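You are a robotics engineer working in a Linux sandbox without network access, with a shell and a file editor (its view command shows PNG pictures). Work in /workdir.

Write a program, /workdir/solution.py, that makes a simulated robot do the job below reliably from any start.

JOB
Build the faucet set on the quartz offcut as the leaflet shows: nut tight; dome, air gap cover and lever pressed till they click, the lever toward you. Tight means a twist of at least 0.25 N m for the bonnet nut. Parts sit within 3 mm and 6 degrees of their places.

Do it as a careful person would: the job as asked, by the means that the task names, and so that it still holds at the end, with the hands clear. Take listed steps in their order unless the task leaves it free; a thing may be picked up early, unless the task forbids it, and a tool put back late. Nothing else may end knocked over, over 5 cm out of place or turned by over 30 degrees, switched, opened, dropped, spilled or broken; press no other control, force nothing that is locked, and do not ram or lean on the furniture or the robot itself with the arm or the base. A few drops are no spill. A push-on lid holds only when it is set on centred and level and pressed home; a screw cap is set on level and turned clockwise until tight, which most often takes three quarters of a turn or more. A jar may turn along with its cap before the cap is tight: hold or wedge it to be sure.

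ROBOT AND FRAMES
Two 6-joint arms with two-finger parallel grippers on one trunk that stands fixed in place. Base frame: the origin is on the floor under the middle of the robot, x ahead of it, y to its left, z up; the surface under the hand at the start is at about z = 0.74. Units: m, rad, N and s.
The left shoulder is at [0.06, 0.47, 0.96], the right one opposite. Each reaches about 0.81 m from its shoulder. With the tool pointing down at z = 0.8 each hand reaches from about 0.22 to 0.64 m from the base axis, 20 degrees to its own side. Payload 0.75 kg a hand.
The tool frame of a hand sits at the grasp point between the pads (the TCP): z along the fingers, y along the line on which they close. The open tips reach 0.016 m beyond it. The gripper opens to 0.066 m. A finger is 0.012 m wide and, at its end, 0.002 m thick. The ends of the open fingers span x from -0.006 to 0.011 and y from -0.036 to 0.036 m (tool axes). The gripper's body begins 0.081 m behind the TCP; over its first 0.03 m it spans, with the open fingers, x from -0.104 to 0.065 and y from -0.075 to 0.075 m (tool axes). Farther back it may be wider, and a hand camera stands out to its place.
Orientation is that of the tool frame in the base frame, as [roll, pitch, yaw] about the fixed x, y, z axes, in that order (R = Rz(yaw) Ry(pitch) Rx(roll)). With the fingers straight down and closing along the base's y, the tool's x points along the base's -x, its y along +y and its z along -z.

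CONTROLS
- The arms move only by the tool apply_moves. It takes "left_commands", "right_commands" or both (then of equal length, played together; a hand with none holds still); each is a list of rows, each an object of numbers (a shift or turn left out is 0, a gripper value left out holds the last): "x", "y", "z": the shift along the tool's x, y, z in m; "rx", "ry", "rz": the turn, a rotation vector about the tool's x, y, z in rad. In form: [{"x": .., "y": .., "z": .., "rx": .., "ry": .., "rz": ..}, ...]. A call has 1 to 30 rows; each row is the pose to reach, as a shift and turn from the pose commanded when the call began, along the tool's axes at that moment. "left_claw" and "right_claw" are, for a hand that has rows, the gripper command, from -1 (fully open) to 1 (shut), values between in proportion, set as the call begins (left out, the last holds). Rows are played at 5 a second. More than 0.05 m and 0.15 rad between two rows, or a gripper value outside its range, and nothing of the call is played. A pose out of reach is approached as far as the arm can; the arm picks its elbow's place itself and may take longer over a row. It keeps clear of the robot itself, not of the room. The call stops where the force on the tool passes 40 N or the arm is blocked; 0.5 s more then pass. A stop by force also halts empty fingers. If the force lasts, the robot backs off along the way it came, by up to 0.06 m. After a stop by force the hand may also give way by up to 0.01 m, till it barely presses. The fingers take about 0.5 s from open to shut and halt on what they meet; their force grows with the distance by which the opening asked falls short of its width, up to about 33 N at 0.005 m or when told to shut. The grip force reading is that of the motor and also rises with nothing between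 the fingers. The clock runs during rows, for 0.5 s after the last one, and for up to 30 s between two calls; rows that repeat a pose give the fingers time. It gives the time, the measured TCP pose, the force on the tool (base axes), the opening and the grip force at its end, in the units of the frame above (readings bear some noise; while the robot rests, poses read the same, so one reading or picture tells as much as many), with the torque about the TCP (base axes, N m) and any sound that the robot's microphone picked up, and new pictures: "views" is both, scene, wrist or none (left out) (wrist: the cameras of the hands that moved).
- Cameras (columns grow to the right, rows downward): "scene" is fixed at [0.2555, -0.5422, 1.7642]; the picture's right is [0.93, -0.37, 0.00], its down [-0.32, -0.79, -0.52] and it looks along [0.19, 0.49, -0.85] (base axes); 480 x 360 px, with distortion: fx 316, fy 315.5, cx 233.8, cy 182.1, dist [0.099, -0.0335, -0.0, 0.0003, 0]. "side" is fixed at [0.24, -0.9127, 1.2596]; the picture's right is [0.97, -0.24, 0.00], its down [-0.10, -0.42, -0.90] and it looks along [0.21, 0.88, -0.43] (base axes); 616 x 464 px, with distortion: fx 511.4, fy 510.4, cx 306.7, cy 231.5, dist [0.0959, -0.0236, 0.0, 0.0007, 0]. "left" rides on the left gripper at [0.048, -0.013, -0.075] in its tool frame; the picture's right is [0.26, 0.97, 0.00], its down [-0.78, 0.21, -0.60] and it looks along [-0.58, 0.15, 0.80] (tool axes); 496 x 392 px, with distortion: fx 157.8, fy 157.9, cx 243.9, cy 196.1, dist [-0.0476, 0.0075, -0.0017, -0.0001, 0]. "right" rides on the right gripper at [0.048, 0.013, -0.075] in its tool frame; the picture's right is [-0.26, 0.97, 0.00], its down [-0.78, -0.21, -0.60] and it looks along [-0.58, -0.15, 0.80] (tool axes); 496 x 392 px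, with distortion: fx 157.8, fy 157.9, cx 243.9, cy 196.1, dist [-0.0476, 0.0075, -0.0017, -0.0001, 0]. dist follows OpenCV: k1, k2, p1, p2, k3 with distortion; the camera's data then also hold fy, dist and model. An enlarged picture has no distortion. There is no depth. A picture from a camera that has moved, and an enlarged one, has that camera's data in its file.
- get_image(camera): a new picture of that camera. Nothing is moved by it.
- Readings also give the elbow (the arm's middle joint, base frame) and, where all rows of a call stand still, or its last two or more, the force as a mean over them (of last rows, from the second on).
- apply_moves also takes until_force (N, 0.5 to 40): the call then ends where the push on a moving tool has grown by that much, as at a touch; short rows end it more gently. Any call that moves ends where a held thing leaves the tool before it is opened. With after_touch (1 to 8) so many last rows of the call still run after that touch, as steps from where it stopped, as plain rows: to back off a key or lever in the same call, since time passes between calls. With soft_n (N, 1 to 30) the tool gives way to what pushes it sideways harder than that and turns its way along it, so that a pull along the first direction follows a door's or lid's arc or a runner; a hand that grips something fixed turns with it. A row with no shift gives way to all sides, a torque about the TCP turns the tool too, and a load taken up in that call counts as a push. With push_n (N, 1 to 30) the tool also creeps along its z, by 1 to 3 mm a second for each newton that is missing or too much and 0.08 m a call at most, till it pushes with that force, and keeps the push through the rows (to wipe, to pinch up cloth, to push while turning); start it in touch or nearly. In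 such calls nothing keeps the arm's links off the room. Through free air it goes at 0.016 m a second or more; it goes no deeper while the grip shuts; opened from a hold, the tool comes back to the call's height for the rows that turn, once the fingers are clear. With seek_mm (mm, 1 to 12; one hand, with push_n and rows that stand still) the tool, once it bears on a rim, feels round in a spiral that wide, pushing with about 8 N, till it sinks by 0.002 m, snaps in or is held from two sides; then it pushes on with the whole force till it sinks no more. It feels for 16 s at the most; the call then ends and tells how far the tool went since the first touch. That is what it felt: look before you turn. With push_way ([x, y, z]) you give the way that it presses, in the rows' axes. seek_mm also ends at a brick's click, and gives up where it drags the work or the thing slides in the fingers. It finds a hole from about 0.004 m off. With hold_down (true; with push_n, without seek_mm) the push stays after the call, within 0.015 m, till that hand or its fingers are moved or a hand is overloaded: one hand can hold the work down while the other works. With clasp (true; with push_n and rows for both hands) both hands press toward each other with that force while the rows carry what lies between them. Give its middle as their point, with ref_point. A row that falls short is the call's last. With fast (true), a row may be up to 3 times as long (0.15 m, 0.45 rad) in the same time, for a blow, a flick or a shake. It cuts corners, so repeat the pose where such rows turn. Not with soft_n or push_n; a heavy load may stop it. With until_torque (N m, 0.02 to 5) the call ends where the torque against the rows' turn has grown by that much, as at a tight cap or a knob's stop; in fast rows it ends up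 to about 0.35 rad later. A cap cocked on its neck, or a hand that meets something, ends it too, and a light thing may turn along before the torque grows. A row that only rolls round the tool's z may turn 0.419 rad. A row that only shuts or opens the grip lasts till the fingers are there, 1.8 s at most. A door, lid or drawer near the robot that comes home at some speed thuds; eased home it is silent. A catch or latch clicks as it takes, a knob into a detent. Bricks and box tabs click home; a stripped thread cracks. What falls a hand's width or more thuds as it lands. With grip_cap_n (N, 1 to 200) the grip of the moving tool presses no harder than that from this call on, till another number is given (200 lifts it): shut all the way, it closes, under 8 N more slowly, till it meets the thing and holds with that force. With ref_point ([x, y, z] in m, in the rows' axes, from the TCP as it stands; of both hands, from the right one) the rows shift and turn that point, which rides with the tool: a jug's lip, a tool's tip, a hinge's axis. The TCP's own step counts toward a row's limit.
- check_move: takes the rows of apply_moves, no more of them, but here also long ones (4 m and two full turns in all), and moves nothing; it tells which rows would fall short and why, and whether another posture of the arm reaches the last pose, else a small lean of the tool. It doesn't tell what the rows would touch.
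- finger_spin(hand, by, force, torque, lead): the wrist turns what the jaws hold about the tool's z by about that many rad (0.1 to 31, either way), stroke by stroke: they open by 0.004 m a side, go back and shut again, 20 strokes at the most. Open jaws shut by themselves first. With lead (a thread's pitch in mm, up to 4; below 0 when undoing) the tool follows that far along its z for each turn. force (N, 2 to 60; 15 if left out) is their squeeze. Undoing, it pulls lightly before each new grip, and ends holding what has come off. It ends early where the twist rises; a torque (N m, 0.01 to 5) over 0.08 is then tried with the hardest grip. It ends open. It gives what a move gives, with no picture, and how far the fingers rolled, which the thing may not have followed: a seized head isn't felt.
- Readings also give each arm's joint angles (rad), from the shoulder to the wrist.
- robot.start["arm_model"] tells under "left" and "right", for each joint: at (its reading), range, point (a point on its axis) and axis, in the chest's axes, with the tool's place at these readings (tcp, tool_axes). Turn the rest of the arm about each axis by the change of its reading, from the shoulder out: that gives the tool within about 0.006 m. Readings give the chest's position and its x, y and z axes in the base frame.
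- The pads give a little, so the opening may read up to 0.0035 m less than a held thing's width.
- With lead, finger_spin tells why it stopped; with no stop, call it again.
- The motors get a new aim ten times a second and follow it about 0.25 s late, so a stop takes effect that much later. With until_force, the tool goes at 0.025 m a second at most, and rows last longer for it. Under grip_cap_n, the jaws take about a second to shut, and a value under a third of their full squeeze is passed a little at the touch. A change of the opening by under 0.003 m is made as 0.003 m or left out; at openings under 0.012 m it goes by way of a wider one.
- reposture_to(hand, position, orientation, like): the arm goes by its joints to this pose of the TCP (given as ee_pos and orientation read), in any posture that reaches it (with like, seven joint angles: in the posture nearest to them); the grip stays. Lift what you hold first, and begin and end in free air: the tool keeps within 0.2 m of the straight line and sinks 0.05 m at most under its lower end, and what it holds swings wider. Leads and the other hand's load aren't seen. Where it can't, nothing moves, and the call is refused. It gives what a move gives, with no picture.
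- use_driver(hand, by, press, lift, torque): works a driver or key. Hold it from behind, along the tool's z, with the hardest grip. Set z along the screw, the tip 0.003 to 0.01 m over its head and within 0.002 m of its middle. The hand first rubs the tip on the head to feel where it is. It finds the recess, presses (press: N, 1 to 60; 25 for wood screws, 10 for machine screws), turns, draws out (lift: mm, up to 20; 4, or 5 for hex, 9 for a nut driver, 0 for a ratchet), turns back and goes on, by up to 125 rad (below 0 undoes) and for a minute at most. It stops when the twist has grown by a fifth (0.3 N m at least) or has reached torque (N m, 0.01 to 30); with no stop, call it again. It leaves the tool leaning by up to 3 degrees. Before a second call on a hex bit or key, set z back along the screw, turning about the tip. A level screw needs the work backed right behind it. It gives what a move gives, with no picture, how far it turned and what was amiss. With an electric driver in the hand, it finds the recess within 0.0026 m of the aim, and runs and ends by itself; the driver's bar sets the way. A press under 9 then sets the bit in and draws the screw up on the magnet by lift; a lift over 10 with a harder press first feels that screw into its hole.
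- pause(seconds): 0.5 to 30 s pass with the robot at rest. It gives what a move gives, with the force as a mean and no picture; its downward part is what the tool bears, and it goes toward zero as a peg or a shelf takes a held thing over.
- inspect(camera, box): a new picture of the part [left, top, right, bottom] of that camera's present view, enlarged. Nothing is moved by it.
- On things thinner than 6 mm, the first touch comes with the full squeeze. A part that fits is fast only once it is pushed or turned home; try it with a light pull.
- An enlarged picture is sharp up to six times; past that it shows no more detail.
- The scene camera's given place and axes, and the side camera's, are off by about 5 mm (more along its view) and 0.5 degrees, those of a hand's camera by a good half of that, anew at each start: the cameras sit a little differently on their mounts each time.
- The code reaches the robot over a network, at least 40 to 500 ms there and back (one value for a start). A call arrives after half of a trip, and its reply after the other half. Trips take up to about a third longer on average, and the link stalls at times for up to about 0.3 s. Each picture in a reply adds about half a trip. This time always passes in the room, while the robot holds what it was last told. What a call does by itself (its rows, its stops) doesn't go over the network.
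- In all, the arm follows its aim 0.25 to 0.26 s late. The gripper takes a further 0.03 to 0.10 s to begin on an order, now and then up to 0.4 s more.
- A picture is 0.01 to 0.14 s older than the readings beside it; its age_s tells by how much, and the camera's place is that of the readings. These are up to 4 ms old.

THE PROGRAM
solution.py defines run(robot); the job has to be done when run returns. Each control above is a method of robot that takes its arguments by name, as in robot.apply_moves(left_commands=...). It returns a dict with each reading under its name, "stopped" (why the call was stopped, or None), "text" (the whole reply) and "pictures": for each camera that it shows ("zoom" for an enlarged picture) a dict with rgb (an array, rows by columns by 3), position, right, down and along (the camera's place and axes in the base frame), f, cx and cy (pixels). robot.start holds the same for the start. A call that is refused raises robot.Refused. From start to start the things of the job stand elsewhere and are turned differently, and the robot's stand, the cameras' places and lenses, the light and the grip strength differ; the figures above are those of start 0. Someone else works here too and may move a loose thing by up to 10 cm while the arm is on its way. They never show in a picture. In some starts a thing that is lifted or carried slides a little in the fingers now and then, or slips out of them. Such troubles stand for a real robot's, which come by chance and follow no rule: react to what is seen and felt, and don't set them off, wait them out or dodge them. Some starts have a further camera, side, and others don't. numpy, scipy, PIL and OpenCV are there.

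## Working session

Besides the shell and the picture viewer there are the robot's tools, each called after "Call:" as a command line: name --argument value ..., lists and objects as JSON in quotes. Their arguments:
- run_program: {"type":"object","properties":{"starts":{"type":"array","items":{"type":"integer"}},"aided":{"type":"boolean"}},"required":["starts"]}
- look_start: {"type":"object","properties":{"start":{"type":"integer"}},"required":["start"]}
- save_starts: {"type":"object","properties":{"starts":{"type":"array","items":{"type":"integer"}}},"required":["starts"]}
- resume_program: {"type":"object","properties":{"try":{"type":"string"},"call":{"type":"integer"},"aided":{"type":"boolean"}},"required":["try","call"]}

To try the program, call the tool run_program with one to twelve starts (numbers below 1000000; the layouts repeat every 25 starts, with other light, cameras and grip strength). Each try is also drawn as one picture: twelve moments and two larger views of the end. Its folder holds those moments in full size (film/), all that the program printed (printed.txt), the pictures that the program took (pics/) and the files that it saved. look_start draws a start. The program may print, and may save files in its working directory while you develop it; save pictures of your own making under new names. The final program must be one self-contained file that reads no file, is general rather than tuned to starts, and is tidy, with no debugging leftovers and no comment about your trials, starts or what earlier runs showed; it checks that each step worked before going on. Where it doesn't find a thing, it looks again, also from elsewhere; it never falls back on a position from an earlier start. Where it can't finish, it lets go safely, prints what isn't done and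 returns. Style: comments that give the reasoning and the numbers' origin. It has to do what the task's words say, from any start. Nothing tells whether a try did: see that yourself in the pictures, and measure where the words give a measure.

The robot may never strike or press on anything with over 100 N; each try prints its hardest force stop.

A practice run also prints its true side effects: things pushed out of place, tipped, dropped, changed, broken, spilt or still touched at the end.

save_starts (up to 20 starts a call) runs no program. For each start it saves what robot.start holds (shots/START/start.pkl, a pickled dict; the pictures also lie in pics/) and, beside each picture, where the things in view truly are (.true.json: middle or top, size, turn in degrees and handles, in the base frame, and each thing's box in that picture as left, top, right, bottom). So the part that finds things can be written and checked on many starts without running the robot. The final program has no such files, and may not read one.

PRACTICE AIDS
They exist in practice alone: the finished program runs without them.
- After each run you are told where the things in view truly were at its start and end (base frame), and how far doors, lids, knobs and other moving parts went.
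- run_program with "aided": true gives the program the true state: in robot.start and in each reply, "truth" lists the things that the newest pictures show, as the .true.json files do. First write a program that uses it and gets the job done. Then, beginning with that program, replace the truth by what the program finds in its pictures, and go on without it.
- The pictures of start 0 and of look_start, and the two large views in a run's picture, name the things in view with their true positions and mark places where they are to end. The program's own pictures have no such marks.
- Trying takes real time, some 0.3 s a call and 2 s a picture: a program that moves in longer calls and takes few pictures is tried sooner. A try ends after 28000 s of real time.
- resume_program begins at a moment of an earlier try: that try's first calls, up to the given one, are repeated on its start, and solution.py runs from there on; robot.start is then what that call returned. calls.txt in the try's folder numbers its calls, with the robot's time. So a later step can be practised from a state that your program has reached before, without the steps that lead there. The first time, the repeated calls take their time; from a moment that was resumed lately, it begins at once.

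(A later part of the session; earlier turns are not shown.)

Call:
run_program --starts '[275,277,280,283,288,289,290,292,293,295,298]'

```text
start 275: the program ran to its end; ended at 1550 s after 843 calls; force stops 0; side effects: none; picture: runs/029_start275/film.png
truly, at the start (base frame, m): base ring middle [0.45, 0.2, 0.764], turned -90.0 degrees; bearing ring middle [0.45, 0.285, 0.762], turned -90.0 degrees; swivel spout middle [0.651, 0.36, 0.773], turned 129.0 degrees; bearing ring middle [0.45, 0.37, 0.762], turned -90.0 degrees; faucet cartridge middle [0.378, -0.137, 0.788], turned -14.0 degrees; soap pump middle [0.575, -0.282, 0.762], turned -133.0 degrees; bonnet nut middle [0.39, -0.292, 0.764], turned -85.0 degrees; dome cover middle [0.378, -0.388, 0.759], turned 113.0 degrees; faucet lever middle [0.605, -0.23, 0.775], turned -90.0 degrees; air gap cover middle [0.687, -0.33, 0.778], turned -166.0 degrees; quartz offcut middle [0.525, -0.015, 0.817], turned -90.0 degrees; faucet kit board middle [0.535, -0.015, 0.769], turned -90.0 degrees
truly, at the end (base frame, m): base ring middle [0.52, -0.013, 0.812], turned -76.0 degrees; bearing ring middle [0.52, -0.012, 0.819], turned 177.0 degrees; swivel spout middle [0.435, -0.013, 0.862], turned -90.0 degrees; bearing ring middle [0.519, -0.013, 0.872], turned -110.0 degrees; faucet cartridge middle [0.517, -0.013, 0.895], turned -91.0 degrees; soap pump middle [0.491, -0.108, 0.822], turned -88.0 degrees; bonnet nut middle [0.519, -0.013, 0.887], turned 177.0 degrees; dome cover middle [0.519, -0.013, 0.906], turned -137.0 degrees; faucet lever middle [0.48, -0.012, 0.932], turned -91.0 degrees; air gap cover middle [0.519, 0.082, 0.836], turned -62.0 degrees; purple t-shirt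 middle [0.487, -0.608, 0.784], its own corners (two of the hem, then the upper outer ends) [[0.495, -0.702, 0.743], [0.469, -0.598, 0.742], [0.616, -0.689, 0.752], [0.428, -0.677, 0.741]], the middle of its top edge [0.519, -0.498, 0.745], 12% lying open; polishing cloth middle [0.499, 0.525, 0.766], its own corners [[0.557, 0.601, 0.744], [0.515, 0.505, 0.742], [0.404, 0.599, 0.744], [0.6, 0.477, 0.751]], 21% lying open
The faucet set is built.

start 277: the program ran to its end; ended at 1448 s after 821 calls; force stops 0; side effects: none; picture: runs/029_start277/film.png
truly, at the start (base frame, m): base ring middle [0.45, 0.2, 0.764], turned -90.0 degrees; bearing ring middle [0.45, 0.285, 0.762], turned -90.0 degrees; swivel spout middle [0.595, 0.283, 0.795], turned 180.0 degrees; bearing ring middle [0.45, 0.37, 0.762], turned -90.0 degrees; faucet cartridge middle [0.428, -0.115, 0.788], turned -16.0 degrees; soap pump middle [0.596, -0.379, 0.762], turned 29.0 degrees; bonnet nut middle [0.456, -0.227, 0.764], turned 144.0 degrees; dome cover middle [0.415, -0.451, 0.759], turned 101.0 degrees; faucet lever middle [0.605, -0.245, 0.77], turned 73.0 degrees; air gap cover middle [0.665, -0.369, 0.778], turned 103.0 degrees; quartz offcut middle [0.525, -0.015, 0.817], turned -90.0 degrees; faucet kit board middle [0.535, -0.015, 0.769], turned -90.0 degrees
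truly, at the end (base frame, m): base ring middle [0.523, -0.016, 0.812], turned -26.0 degrees; bearing ring middle [0.524, -0.016, 0.819], turned -147.0 degrees; swivel spout middle [0.44, -0.016, 0.862], turned -90.0 degrees; bearing ring middle [0.523, -0.016, 0.872], turned -64.0 degrees; faucet cartridge middle [0.522, -0.016, 0.895], turned -92.0 degrees; soap pump middle [0.496, -0.11, 0.822], turned -91.0 degrees; bonnet nut middle [0.523, -0.016, 0.887], turned 42.0 degrees; dome cover middle [0.523, -0.016, 0.906], turned 98.0 degrees; faucet lever middle [0.484, -0.016, 0.932], turned -89.0 degrees; air gap cover middle [0.523, 0.079, 0.836], turned -123.0 degrees; polishing cloth middle [0.499, 0.525, 0.766], its own corners [[0.557, 0.601, 0.744], [0.515, 0.505, 0.742], [0.404, 0.599, 0.744], [0.6, 0.477, 0.751]], 21% lying open; purple t-shirt middle [0.486, -0.607, 0.781], its own corners (two of the hem, then the upper outer ends) [[0.495, -0.702, 0.743], [0.469, -0.598, 0.742], [0.617, -0.688, 0.752], [0.428, -0.677, 0.741]], the middle of its top edge [0.519, -0.498, 0.745], 12% lying open
The faucet set is built.

start 280: the program ran to its end; ended at 1789 s after 859 calls; force stops 0; side effects: none; picture: runs/029_start280/film.png
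truly, at the start (base frame, m): base ring middle [0.45, 0.2, 0.764], turned -90.0 degrees; bearing ring middle [0.45, 0.285, 0.762], turned -90.0 degrees; swivel spout middle [0.607, 0.314, 0.778], turned -144.0 degrees; bearing ring middle [0.45, 0.37, 0.762], turned -90.0 degrees; faucet cartridge middle [0.418, -0.039, 0.788], turned 66.0 degrees; soap pump middle [0.659, -0.277, 0.762], turned 108.0 degrees; bonnet nut middle [0.419, -0.298, 0.764], turned -151.0 degrees; dome cover middle [0.499, -0.43, 0.759], turned -19.0 degrees; faucet lever middle [0.548, -0.243, 0.77], turned -103.0 degrees; air gap cover middle [0.505, -0.349, 0.778], turned -31.0 degrees; quartz offcut middle [0.525, -0.015, 0.817], turned -90.0 degrees; faucet kit board middle [0.535, -0.015, 0.769], turned -90.0 degrees
truly, at the end (base frame, m): base ring middle [0.524, -0.016, 0.812], turned -16.0 degrees; bearing ring middle [0.524, -0.016, 0.819], turned -136.0 degrees; swivel spout middle [0.44, -0.016, 0.862], turned -90.0 degrees; bearing ring middle [0.524, -0.016, 0.872], turned -166.0 degrees; faucet cartridge middle [0.522, -0.016, 0.895], turned -91.0 degrees; soap pump middle [0.496, -0.112, 0.822], turned -88.0 degrees; bonnet nut middle [0.524, -0.016, 0.887], turned -45.0 degrees; dome cover middle [0.524, -0.016, 0.906], turned -28.0 degrees; faucet lever middle [0.485, -0.015, 0.932], turned -91.0 degrees; air gap cover middle [0.524, 0.079, 0.836], turned -1.0 degrees; purple t-shirt middle [0.487, -0.608, 0.784], its own corners (two of the hem, then the upper outer ends) [[0.495, -0.702, 0.743], [0.469, -0.598, 0.742], [0.616, -0.689, 0.752], [0.428, -0.677, 0.741]], the middle of its top edge [0.519, -0.498, 0.745], 12% lying open; polishing cloth middle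 [0.499, 0.525, 0.766], its own corners [[0.557, 0.601, 0.744], [0.515, 0.505, 0.742], [0.404, 0.599, 0.744], [0.6, 0.477, 0.751]], 21% lying open
The faucet set is built.

start 283: the program ran to its end; ended at 1662 s after 921 calls; force stops 0; side effects: none; picture: runs/029_start283/film.png
truly, at the start (base frame, m): base ring middle [0.45, 0.2, 0.764], turned -90.0 degrees; bearing ring middle [0.45, 0.285, 0.762], turned -90.0 degrees; swivel spout middle [0.637, 0.329, 0.773], turned 71.0 degrees; bearing ring middle [0.45, 0.37, 0.762], turned -90.0 degrees; faucet cartridge middle [0.315, -0.245, 0.758], turned 90.0 degrees; soap pump middle [0.589, -0.432, 0.771], turned 71.0 degrees; bonnet nut middle [0.361, -0.119, 0.76], turned -88.0 degrees; dome cover middle [0.41, -0.441, 0.759], turned 70.0 degrees; faucet lever middle [0.605, -0.23, 0.775], turned -90.0 degrees; air gap cover middle [0.654, -0.433, 0.778], turned 127.0 degrees; quartz offcut middle [0.525, -0.015, 0.817], turned -90.0 degrees; faucet kit board middle [0.535, -0.015, 0.769], turned -90.0 degrees
truly, at the end (base frame, m): base ring middle [0.524, -0.015, 0.812], turned -165.0 degrees; bearing ring middle [0.523, -0.016, 0.872], turned 11.0 degrees; swivel spout middle [0.44, -0.016, 0.862], turned -90.0 degrees; bearing ring middle [0.523, -0.015, 0.819], turned -76.0 degrees; faucet cartridge middle [0.522, -0.016, 0.895], turned -93.0 degrees; soap pump middle [0.495, -0.11, 0.822], turned -91.0 degrees; bonnet nut middle [0.523, -0.016, 0.887], turned 113.0 degrees; dome cover middle [0.523, -0.016, 0.906], turned -166.0 degrees; faucet lever middle [0.485, -0.014, 0.932], turned -92.0 degrees; air gap cover middle [0.523, 0.079, 0.836], turned -170.0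 degrees; purple t-shirt middle [0.487, -0.608, 0.784], its own corners (two of the hem, then the upper outer ends) [[0.495, -0.702, 0.743], [0.469, -0.598, 0.742], [0.616, -0.689, 0.752], [0.428, -0.677, 0.741]], the middle of its top edge [0.519, -0.498, 0.745], 12% lying open; polishing cloth middle [0.499, 0.525, 0.766], its own corners [[0.557, 0.601, 0.744], [0.515, 0.505, 0.742], [0.404, 0.599, 0.744], [0.6, 0.477, 0.751]], 21% lying open
The faucet set is built.

start 288: the program ran to its end; ended at 1662 s after 780 calls; force stops 0; side effects: none; picture: runs/029_start288/film.png
truly, at the start (base frame, m): base ring middle [0.45, 0.2, 0.764], turned -90.0 degrees; bearing ring middle [0.45, 0.285, 0.762], turned -90.0 degrees; swivel spout middle [0.688, 0.231, 0.784], turned -79.0 degrees; bearing ring middle [0.45, 0.37, 0.762], turned -90.0 degrees; faucet cartridge middle [0.389, -0.07, 0.788], turned -13.0 degrees; soap pump middle [0.585, -0.447, 0.755], turned -109.0 degrees; bonnet nut middle [0.384, -0.16, 0.764], turned -159.0 degrees; dome cover middle [0.436, -0.362, 0.759], turned -173.0 degrees; faucet lever middle [0.568, -0.267, 0.77], turned 5.0 degrees; air gap cover middle [0.737, -0.292, 0.762], turned 90.0 degrees; quartz offcut middle [0.525, -0.015, 0.817], turned -90.0 degrees; faucet kit board middle [0.535, -0.015, 0.769], turned -90.0 degrees
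truly, at the end (base frame, m): base ring middle [0.524, -0.016, 0.812], turned -166.0 degrees; bearing ring middle [0.523, -0.016, 0.872], turned 162.0 degrees; swivel spout middle [0.44, -0.016, 0.862], turned -90.0 degrees; bearing ring middle [0.525, -0.016, 0.819], turned 0.0 degrees; faucet cartridge middle [0.522, -0.016, 0.895], turned -89.0 degrees; soap pump middle [0.496, -0.111, 0.822], turned -91.0 degrees; bonnet nut middle [0.524, -0.016, 0.887], turned -109.0 degrees; dome cover middle [0.524, -0.016, 0.906], turned -107.0 degrees; faucet lever middle [0.485, -0.016, 0.932], turned -89.0 degrees; air gap cover middle [0.524, 0.079, 0.836], turned -46.0 degrees; polishing cloth middle [0.499, 0.525, 0.766], its own corners [[0.557, 0.601, 0.744], [0.515, 0.505, 0.742], [0.404, 0.599, 0.744], [0.6, 0.477, 0.751]], 21% lying open; purple t-shirt middle [0.488, -0.611, 0.782], its own corners (two of the hem, then the upper outer ends) [[0.495, -0.702, 0.743], [0.469, -0.597, 0.742], [0.616, -0.689, 0.752], [0.428, -0.677, 0.741]], the middle of its top edge [0.519, -0.498, 0.744], 12% lying open
The faucet set is built.

start 289: the program ran to its end; ended at 1622 s after 827 calls; force stops 0; side effects: none; picture: runs/029_start289/film.png
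truly, at the start (base frame, m): base ring middle [0.45, 0.2, 0.764], turned -90.0 degrees; bearing ring middle [0.45, 0.285, 0.762], turned -90.0 degrees; swivel spout middle [0.629, 0.314, 0.778], turned -105.0 degrees; bearing ring middle [0.45, 0.37, 0.762], turned -90.0 degrees; faucet cartridge middle [0.412, -0.193, 0.788], turned -123.0 degrees; soap pump middle [0.534, -0.317, 0.762], turned 102.0 degrees; bonnet nut middle [0.392, -0.108, 0.764], turned -5.0 degrees; dome cover middle [0.379, -0.362, 0.759], turned -171.0 degrees; faucet lever middle [0.605, -0.23, 0.775], turned -90.0 degrees; air gap cover middle [0.544, -0.433, 0.778], turned 178.0 degrees; quartz offcut middle [0.525, -0.015, 0.817], turned -90.0 degrees; faucet kit board middle [0.535, -0.015, 0.769], turned -90.0 degrees
truly, at the end (base frame, m): base ring middle [0.524, -0.016, 0.812], turned -69.0 degrees; bearing ring middle [0.525, -0.016, 0.819], turned -151.0 degrees; swivel spout middle [0.44, -0.016, 0.862], turned -90.0 degrees; bearing ring middle [0.524, -0.017, 0.872], turned -33.0 degrees; faucet cartridge middle [0.523, -0.016, 0.895], turned -91.0 degrees; soap pump middle [0.497, -0.109, 0.822], turned -93.0 degrees; bonnet nut middle [0.524, -0.016, 0.887], turned -75.0 degrees; dome cover middle [0.524, -0.016, 0.906], turned -104.0 degrees; faucet lever middle [0.485, -0.015, 0.932], turned -91.0 degrees; air gap cover middle [0.524, 0.079, 0.836], turned 77.0 degrees; purple t-shirt middle [0.487, -0.608, 0.784], its own corners (two of the hem, then the upper outer ends) [[0.495, -0.702, 0.743], [0.469, -0.598, 0.742], [0.616, -0.689, 0.752], [0.428, -0.677, 0.741]], the middle of its top edge [0.519, -0.498, 0.745], 12% lying open; polishing cloth middle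 [0.499, 0.525, 0.766], its own corners [[0.557, 0.601, 0.744], [0.515, 0.505, 0.742], [0.404, 0.599, 0.744], [0.6, 0.477, 0.751]], 21% lying open
The faucet set is built.

start 290: the program ran to its end; ended at 1771 s after 871 calls; force stops 0; side effects: none; picture: runs/029_start290/film.png
truly, at the start (base frame, m): base ring middle [0.45, 0.2, 0.764], turned -90.0 degrees; bearing ring middle [0.45, 0.285, 0.762], turned -90.0 degrees; swivel spout middle [0.627, 0.324, 0.773], turned 71.0 degrees; bearing ring middle [0.45, 0.37, 0.762], turned -90.0 degrees; faucet cartridge middle [0.39, -0.038, 0.788], turned 69.0 degrees; soap pump middle [0.691, -0.374, 0.762], turned -130.0 degrees; bonnet nut middle [0.397, -0.295, 0.764], turned 25.0 degrees; dome cover middle [0.477, -0.396, 0.759], turned -86.0 degrees; faucet lever middle [0.589, -0.23, 0.77], turned -3.0 degrees; air gap cover middle [0.615, -0.441, 0.778], turned -115.0 degrees; quartz offcut middle [0.525, -0.015, 0.817], turned -90.0 degrees; faucet kit board middle [0.535, -0.015, 0.769], turned -90.0 degrees
truly, at the end (base frame, m): base ring middle [0.524, -0.016, 0.812], turned -167.0 degrees; bearing ring middle [0.525, -0.016, 0.819], turned -62.0 degrees; swivel spout middle [0.44, -0.016, 0.862], turned -90.0 degrees; bearing ring middle [0.523, -0.016, 0.872], turned 177.0 degrees; faucet cartridge middle [0.522, -0.016, 0.895], turned -89.0 degrees; soap pump middle [0.496, -0.11, 0.822], turned -91.0 degrees; bonnet nut middle [0.524, -0.016, 0.887], turned 124.0 degrees; dome cover middle [0.524, -0.016, 0.906], turned -117.0 degrees; faucet lever middle [0.485, -0.017, 0.932], turned -89.0 degrees; air gap cover middle [0.524, 0.079, 0.836], turned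 -10.0 degrees; purple t-shirt middle [0.487, -0.608, 0.784], its own corners (two of the hem, then the upper outer ends) [[0.495, -0.702, 0.743], [0.469, -0.598, 0.742], [0.616, -0.689, 0.752], [0.428, -0.677, 0.741]], the middle of its top edge [0.519, -0.498, 0.745], 12% lying open; polishing cloth middle [0.499, 0.525, 0.766], its own corners [[0.557, 0.601, 0.744], [0.515, 0.505, 0.742], [0.404, 0.599, 0.744], [0.6, 0.477, 0.751]], 21% lying open
The faucet set is built.

start 292: the program ran to its end; ended at 1459 s after 667 calls; force stops 0; side effects: none; picture: runs/029_start292/film.png
truly, at the start (base frame, m): base ring middle [0.45, 0.2, 0.764], turned -90.0 degrees; bearing ring middle [0.45, 0.285, 0.762], turned -90.0 degrees; swivel spout middle [0.654, 0.321, 0.773], turned 132.0 degrees; bearing ring middle [0.45, 0.37, 0.762], turned -90.0 degrees; faucet cartridge middle [0.478, -0.199, 0.788], turned -172.0 degrees; soap pump middle [0.566, -0.316, 0.762], turned 23.0 degrees; bonnet nut middle [0.36, -0.287, 0.76], turned 34.0 degrees; dome cover middle [0.494, -0.422, 0.759], turned -72.0 degrees; faucet lever middle [0.605, -0.23, 0.775], turned -90.0 degrees; air gap cover middle [0.582, -0.385, 0.778], turned 87.0 degrees; quartz offcut middle [0.525, -0.015, 0.817], turned -90.0 degrees; faucet kit board middle [0.535, -0.015, 0.769], turned -90.0 degrees
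truly, at the end (base frame, m): base ring middle [0.525, -0.015, 0.812], turned -73.0 degrees; bearing ring middle [0.525, -0.015, 0.819], turned -141.0 degrees; swivel spout middle [0.441, -0.015, 0.861], turned -90.0 degrees; bearing ring middle [0.521, 0.048, 0.829], turned 177.0 degrees; faucet cartridge middle [0.478, -0.199, 0.788], turned -172.0 degrees; soap pump middle [0.566, -0.316, 0.762], turned 23.0 degrees; bonnet nut middle [0.36, -0.287, 0.76], turned 34.0 degrees; dome cover middle [0.494, -0.422, 0.759], turned -72.0 degrees; faucet lever middle [0.605, -0.23, 0.775], turned -90.0 degrees; air gap cover middle [0.582, -0.385, 0.778], turned 87.0 degrees; purple t-shirt middle [0.487, -0.608, 0.784], its own corners (two of the hem, then the upper outer ends) [[0.495, -0.702, 0.743], [0.469, -0.598, 0.742], [0.616, -0.689, 0.752], [0.428, -0.677, 0.741]], the middle of its top edge [0.519, -0.498, 0.745], 12% lying open; polishing cloth middle [0.499, 0.525, 0.766], its own corners [[0.557, 0.601, 0.744], [0.515, 0.505, 0.742], [0.404, 0.599, 0.744], [0.6, 0.477, 0.751]], 21% lying open
Stopped: the upper bearing ring isn't to be seen.
Not done: upper bearing ring, cartridge, nut, dome, lever, air gap cover, soap pump

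start 293: the program ran to its end; ended at 1542 s after 860 calls; force stops 0; side effects: none; picture: runs/029_start293/film.png
truly, at the start (base frame, m): base ring middle [0.45, 0.2, 0.764], turned -90.0 degrees; bearing ring middle [0.45, 0.285, 0.762], turned -90.0 degrees; swivel spout middle [0.595, 0.283, 0.795], turned 180.0 degrees; bearing ring middle [0.45, 0.37, 0.762], turned -90.0 degrees; faucet cartridge middle [0.394, -0.024, 0.788], turned -94.0 degrees; soap pump middle [0.506, -0.373, 0.762], turned 110.0 degrees; bonnet nut middle [0.406, -0.111, 0.764], turned -72.0 degrees; dome cover middle [0.44, -0.391, 0.759], turned 27.0 degrees; faucet lever middle [0.605, -0.23, 0.775], turned -90.0 degrees; air gap cover middle [0.637, -0.392, 0.778], turned -27.0 degrees; quartz offcut middle [0.525, -0.015, 0.817], turned -90.0 degrees; faucet kit board middle [0.535, -0.015, 0.769], turned -90.0 degrees
truly, at the end (base frame, m): base ring middle [0.523, -0.016, 0.812], turned -60.0 degrees; bearing ring middle [0.525, -0.016, 0.819], turned -149.0 degrees; swivel spout middle [0.44, -0.015, 0.862], turned -91.0 degrees; bearing ring middle [0.523, -0.017, 0.872], turned -63.0 degrees; faucet cartridge middle [0.522, -0.016, 0.895], turned -91.0 degrees; soap pump middle [0.496, -0.111, 0.822], turned -88.0 degrees; bonnet nut middle [0.524, -0.016, 0.887], turned -61.0 degrees; dome cover middle [0.524, -0.016, 0.906], turned 18.0 degrees; faucet lever middle [0.485, -0.016, 0.932], turned -90.0 degrees; air gap cover middle [0.524, 0.079, 0.836], turned 77.0 degrees; purple t-shirt middle [0.487, -0.608, 0.784], its own corners (two of the hem, then the upper outer ends) [[0.495, -0.702, 0.743], [0.469, -0.598, 0.742], [0.616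, -0.689, 0.752], [0.428, -0.677, 0.741]], the middle of its top edge [0.519, -0.498, 0.745], 12% lying open; polishing cloth middle [0.499, 0.525, 0.766], its own corners [[0.557, 0.601, 0.744], [0.515, 0.505, 0.742], [0.404, 0.599, 0.744], [0.6, 0.477, 0.751]], 21% lying open
The faucet set is built.

start 295: the program ran to its end; ended at 1678 s after 915 calls; force stops 0; side effects: none; picture: runs/029_start295/film.png
truly, at the start (base frame, m): base ring middle [0.45, 0.2, 0.764], turned -90.0 degrees; bearing ring middle [0.45, 0.285, 0.762], turned -90.0 degrees; swivel spout middle [0.655, 0.314, 0.771], turned -77.0 degrees; bearing ring middle [0.45, 0.37, 0.762], turned -90.0 degrees; faucet cartridge middle [0.388, -0.027, 0.788], turned -39.0 degrees; soap pump middle [0.63, -0.278, 0.762], turned 159.0 degrees; bonnet nut middle [0.389, -0.113, 0.764], turned 44.0 degrees; dome cover middle [0.354, -0.384, 0.754], turned 135.0 degrees; faucet lever middle [0.599, -0.205, 0.77], turned 87.0 degrees; air gap cover middle [0.636, -0.447, 0.778], turned 57.0 degrees; purple t-shirt middle [0.487, -0.608, 0.784], its own corners (two of the hem, then the upper outer ends) [[0.495, -0.702, 0.743], [0.469, -0.598, 0.742], [0.616, -0.689, 0.752], [0.428, -0.677, 0.741]], the middle of its top edge [0.519, -0.498, 0.745], 12% lying open; quartz offcut middle [0.525, -0.015, 0.817], turned -90.0 degrees
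truly, at the end (base frame, m): base ring middle [0.523, -0.016, 0.812], turned -75.0 degrees; bearing ring middle [0.522, -0.016, 0.872], turned -171.0 degrees; swivel spout middle [0.439, -0.017, 0.862], turned -90.0 degrees; bearing ring middle [0.523, -0.017, 0.819], turned -165.0 degrees; faucet cartridge middle [0.521, -0.017, 0.895], turned -90.0 degrees; soap pump middle [0.495, -0.111, 0.822], turned -90.0 degrees; bonnet nut middle [0.523, -0.016, 0.887], turned 66.0 degrees; dome cover middle [0.523, -0.016, 0.906], turned -19.0 degrees; faucet lever middle [0.484, -0.017, 0.932], turned -90.0 degrees; air gap cover middle [0.523, 0.079, 0.836], turned 14.0 degrees; purple t-shirt middle [0.487, -0.608, 0.784], its own corners (two of the hem, then the upper outer ends) [[0.495, -0.702, 0.743], [0.469, -0.598, 0.742], [0.616, -0.689, 0.752], [0.428, -0.677, 0.741]], the middle of its top edge [0.519, -0.498, 0.745], 12% lying open; polishing cloth middle [0.499, 0.525, 0.766], its own corners [[0.557, 0.601, 0.744], [0.515, 0.505, 0.742], [0.404, 0.599, 0.744], [0.6, 0.477, 0.751]], 21% lying open
The faucet set is built.

start 298: the program ran to its end; ended at 1660 s after 892 calls; force stops 0; side effects: none; picture: runs/029_start298/film.png
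truly, at the start (base frame, m): base ring middle [0.45, 0.25, 0.764], turned -90.0 degrees; bearing ring middle [0.45, 0.335, 0.762], turned -90.0 degrees; swivel spout middle [0.61, 0.326, 0.778], turned -124.0 degrees; bearing ring middle [0.45, 0.42, 0.762], turned -90.0 degrees; faucet cartridge middle [0.392, -0.017, 0.788], turned 13.0 degrees; soap pump middle [0.647, -0.393, 0.758], turned 92.0 degrees; bonnet nut middle [0.483, -0.193, 0.764], turned -4.0 degrees; dome cover middle [0.41, -0.379, 0.759], turned 165.0 degrees; faucet lever middle [0.614, -0.206, 0.77], turned 98.0 degrees; air gap cover middle [0.727, -0.3, 0.763], turned 95.0 degrees; quartz offcut middle [0.525, 0.035, 0.817], turned -90.0 degrees; purple t-shirt middle [0.487, -0.558, 0.784], its own corners (two of the hem, then the upper outer ends) [[0.495, -0.652, 0.743], [0.469, -0.548, 0.742], [0.616, -0.639, 0.752], [0.428, -0.627, 0.741]], the middle of its top edge [0.519, -0.448, 0.745], 12% lying open; faucet kit board middle [0.535, 0.035, 0.769], turned -90.0 degrees
truly, at the end (base frame, m): base ring middle [0.523, 0.035, 0.812], turned -149.0 degrees; bearing ring middle [0.523, 0.035, 0.872], turned 130.0 degrees; swivel spout middle [0.44, 0.035, 0.862], turned -90.0 degrees; bearing ring middle [0.523, 0.036, 0.819], turned -157.0 degrees; faucet cartridge middle [0.522, 0.036, 0.895], turned -91.0 degrees; soap pump middle [0.496, -0.058, 0.822], turned -92.0 degrees; bonnet nut middle [0.524, 0.035, 0.887], turned -116.0 degrees; dome cover middle [0.524, 0.035, 0.906], turned 119.0 degrees; faucet lever middle [0.484, 0.035, 0.932], turned -90.0 degrees; air gap cover middle [0.524, 0.13, 0.836], turned 13.0 degrees; purple t-shirt middle [0.487, -0.558, 0.783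], its own corners (two of the hem, then the upper outer ends) [[0.495, -0.652, 0.743], [0.469, -0.548, 0.742], [0.617, -0.638, 0.752], [0.428, -0.627, 0.741]], the middle of its top edge [0.519, -0.448, 0.745], 12% lying open; polishing cloth middle [0.499, 0.575, 0.766], its own corners [[0.557, 0.651, 0.744], [0.515, 0.555, 0.742], [0.404, 0.649, 0.744], [0.6, 0.527, 0.751]], 21% lying open
The faucet set is built.
```

```bash
cd /workdir; for r in runs/029_*; do echo "== $r: $(grep -cE 'TROUBLE' $r/notes.txt) troubles, $(grep -c wiggled $r/notes.txt) wiggles, $(grep -c reposture $r/calls.txt) reposture"; grep -E "TROUBLE" $r/notes.txt; done; grep -n "CHECKPOINT" runs/029_start292/notes.txt
```

```text
== runs/029_start275: 1 troubles, 1 wiggles, 22 reposture
[181] TROUBLE what=the spout isn't properly between the fingers
== runs/029_start277: 1 troubles, 3 wiggles, 23 reposture
[298] TROUBLE what=the nut isn't where it was
== runs/029_start280: 1 troubles, 0 wiggles, 25 reposture
[197] TROUBLE what=the spout isn't properly between the fingers
== runs/029_start283: 0 troubles, 2 wiggles, 22 reposture
== runs/029_start288: 2 troubles, 1 wiggles, 20 reposture
[646] TROUBLE what=the soap pump isn't properly between the fingers
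[654] TROUBLE what=the soap pump has shifted in the fingers
== runs/029_start289: 1 troubles, 1 wiggles, 23 reposture
[626] TROUBLE what=stopped in row 6 (right hand): the held thing left the tool; the commanded pose is now the measured one
== runs/029_start290: 0 troubles, 1 wiggles, 23 reposture
== runs/029_start292: 6 troubles, 1 wiggles, 11 reposture
[155] TROUBLE what=stopped in row 9 (left hand): the held thing left the tool; the commanded pose is now the measured one
[266] TROUBLE what=stopped in row 22 (left hand): the held thing left the tool; the commanded pose is now the measured one
[373] TROUBLE what=the upper bearing ring isn't to be seen
[470] TROUBLE what=the upper bearing ring isn't to be seen
[567] TROUBLE what=the upper bearing ring isn't to be seen
[664] TROUBLE what=the upper bearing ring isn't to be seen
== runs/029_start293: 1 troubles, 0 wiggles, 24 reposture
[674] TROUBLE what=the air gap cover isn't where it was
== runs/029_start295: 1 troubles, 3 wiggles, 25 reposture
[637] TROUBLE what=the lever has shifted in the fingers
== runs/029_start298: 2 troubles, 1 wiggles, 28 reposture
[154] TROUBLE what=the spout isn't properly between the fingers
[575] TROUBLE what=the lever isn't where it was
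43:[69] CHECKPOINT ready clock=150.10 cpu=79.89 MB=327
72:[105] CHECKPOINT done0 clock=242.70 cpu=86.77 MB=328
103:[142] CHECKPOINT done1 clock=309.60 cpu=95.45 MB=328
165:[250] CHECKPOINT done2 clock=520.30 cpu=111.81 MB=328
```

View /workdir/runs/029_start292/film.png

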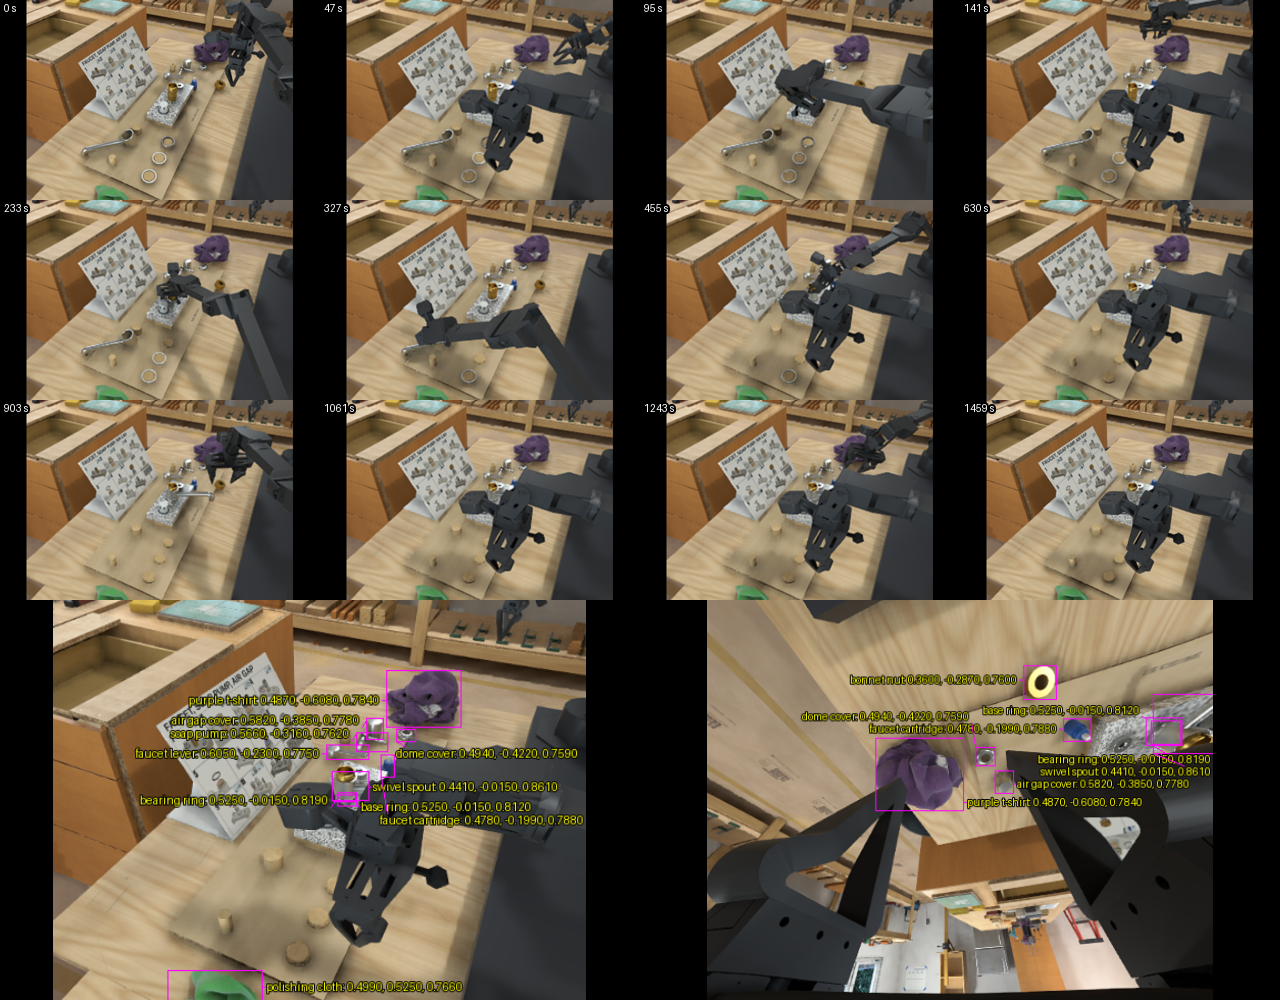

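```bash
cd /workdir; awk -F'[][]' '$2>=250 && $2<=375' runs/029_start292/notes.txt | cut -c1-220 | head -120; cat sh.py
```

```text
[250] #86 seat spout ev=13.21 slab=[-0.5 -0.  -0.4  0.8  0.  -5.2]
[250] #87 mounted spout ev=12.26 like=1.02 T=[ 1.7  0.3 10.4  0.6 -1.  -0.1]
[250] #88 mounted spout ev=12.26 like=1.02 T=[ 1.7  0.3 10.4  0.6 -1.  -0.1]
[250] CHECKPOINT done2 clock=520.30 cpu=111.81 MB=328
[254]    found shape=BEARING_RING like=1.61 ev=22.46 next=[] T=[-74.9 385.4 -45.2   0.5   0. ]
[254] #89 identify missing=[]
[254] #90 identify missing=[]
[254]    plan legs=[(left  37 37 [0.00 0.00] -119 1.00 0.30)]
[257] #91 sight upper bearing ring ev=19.98 like=1.55 off=[-0.7 -0.  -0.5 -5.1 -8.8 -4.2]
[259] #92 sight upper bearing ring ev=22.62 like=1.52 off=[-0.  -0.2  0.2 -1.4  2.  14.9]
[262] at grasp off=[ 0.2  0.  -0.8  0.9 -0.7  6.2]
[263] gripped width=50.70 wanted=54.00 force=32.70
[265] #93 held upper bearing ring ev=20.36 off=[ -1.3  -0.5  -0.  -14.2  -0.7  10.2] w=50.70
[265]    plan legs=[(left  37 37 [0.00 0.00] -119 0.00 0.30)]
[266]    -> stopped=stopped in row 22 (left hand): the held thing left the tool; the commanded pose is now the measured one heard=None
[266] TROUBLE what=stopped in row 22 (left hand): the held thing left the tool; the commanded pose is now the measured one
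[271] #94 seat spout ev=14.89 slab=[ 0.3 -0.  -0.1 -0.   0.7  1.3]
[273] #95 seat spout ev=14.50 slab=[-0.7  0.3 -0.1  1.   0.3 -2.7]
[273] #96 mounted spout ev=11.14 like=1.00 T=[ 2.1  0.3 11.6  1.1 -1.3 -0.1]
[273] #97 mounted spout ev=11.14 like=1.00 T=[ 2.1  0.3 11.6  1.1 -1.3 -0.1]
[277] #98 identify missing=[upper bearing ring]
[277] #99 identify missing=[upper bearing ring]
[281] #100 identify missing=[upper bearing ring]
[281] #101 identify missing=[upper bearing ring]
[314]    found shape=NUT like=1.43 ev=37.92 next=[1.06 0.99 0.99 0.99] T=[-163.9 -272.3  -47.2   18.7 -110. ]
[314]    found shape=COVER like=1.23 ev=17.01 next=[0.80] T=[  58.8 -369.3  -30.7    1.     3.2]
[314]    found shape=LEVER like=1.11 ev=29.29 next=[1.10] T=[  82.4 -214.   -32.5    1.6    0.3]
[314]    found shape=CARTRIDGE like=1.15 ev=21.63 next=[] T=[ -46.4 -184.7  -19.     0.3  -81.7]
[314]    found shape=DOME like=1.16 ev=12.82 next=[0.82] T=[ -29.6 -406.8  -48.8    2.3  176.4]
[314]    found shape=PUMP like=1.06 ev=22.92 next=[0.89 0.92] T=[  42.4 -299.5  -43.7   92.2    8. ]
[314] #102 identify missing=[upper bearing ring]
[314] #103 identify missing=[upper bearing ring]
[314] #104 identify missing=[upper bearing ring]
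[314] #105 identify missing=[upper bearing ring]
[314] #106 identify missing=[upper bearing ring]
[314] #107 identify missing=[upper bearing ring]
[314] #108 identify missing=[upper bearing ring]
[314] #109 identify missing=[upper bearing ring]
[314] #110 identify missing=[upper bearing ring]
[314] #111 identify missing=[upper bearing ring]
[314] #112 identify missing=[upper bearing ring]
[314] #113 identify missing=[upper bearing ring]
[314] #114 identify missing=[upper bearing ring]
[314] #115 identify missing=[upper bearing ring]
[314] #116 identify missing=[upper bearing ring]
[314] #117 identify missing=[upper bearing ring]
[355] #118 identify missing=[upper bearing ring]
[355] #119 identify missing=[upper bearing ring]
[355] #120 identify missing=[upper bearing ring]
[355] #121 identify missing=[upper bearing ring]
[355] #122 identify missing=[upper bearing ring]
[355] #123 identify missing=[upper bearing ring]
[355] #124 identify missing=[upper bearing ring]
[355] #125 identify missing=[upper bearing ring]
[355] #126 identify missing=[upper bearing ring]
[355] #127 identify missing=[upper bearing ring]
[355] #128 identify missing=[upper bearing ring]
[355] #129 identify missing=[upper bearing ring]
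[355] #130 identify missing=[upper bearing ring]
[355] #131 identify missing=[upper bearing ring]
[355] #132 identify missing=[upper bearing ring]
[355] #133 identify missing=[upper bearing ring]
[355] #134 identify missing=[upper bearing ring]
[355] #135 identify missing=[upper bearing ring]
[355] #136 identify missing=[upper bearing ring]
[355] #137 identify missing=[upper bearing ring]
[363] #138 identify missing=[upper bearing ring]
[363] #139 identify missing=[upper bearing ring]
[363] #140 identify missing=[upper bearing ring]
[369] #141 identify missing=[upper bearing ring]
[369] #142 identify missing=[upper bearing ring]
[369] #143 identify missing=[upper bearing ring]
[371] #144 seat upper bearing ring ev=12.64 slab=[ 0.6  0.9  0.  -0.4  4.1  1.3]
[373] #145 seat upper bearing ring ev=14.87 slab=[-0.9 -0.8 -0.   0.9  2.2 -0.5]
[373] #146 mounted upper bearing ring ev=7.76 like=0.78 T=[-1.2 -0.  60.4  1.   4.8  1. ]
[373] #147 mounted upper bearing ring ev=7.76 like=0.78 T=[-1.2 -0.  60.4  1.   4.8  1. ]
[373] TROUBLE what=the upper bearing ring isn't to be seen
from dev import *
# usage: sh.py RUN scale nitems idx...
run,scale,n=sys.argv[1],float(sys.argv[2]),int(sys.argv[3]); L=logs(run,[int(a) for a in sys.argv[4:]])
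pack([draw(p,p.items[:n],scale,p.tag) for p in L.values()],'v/a.png',2020)
```

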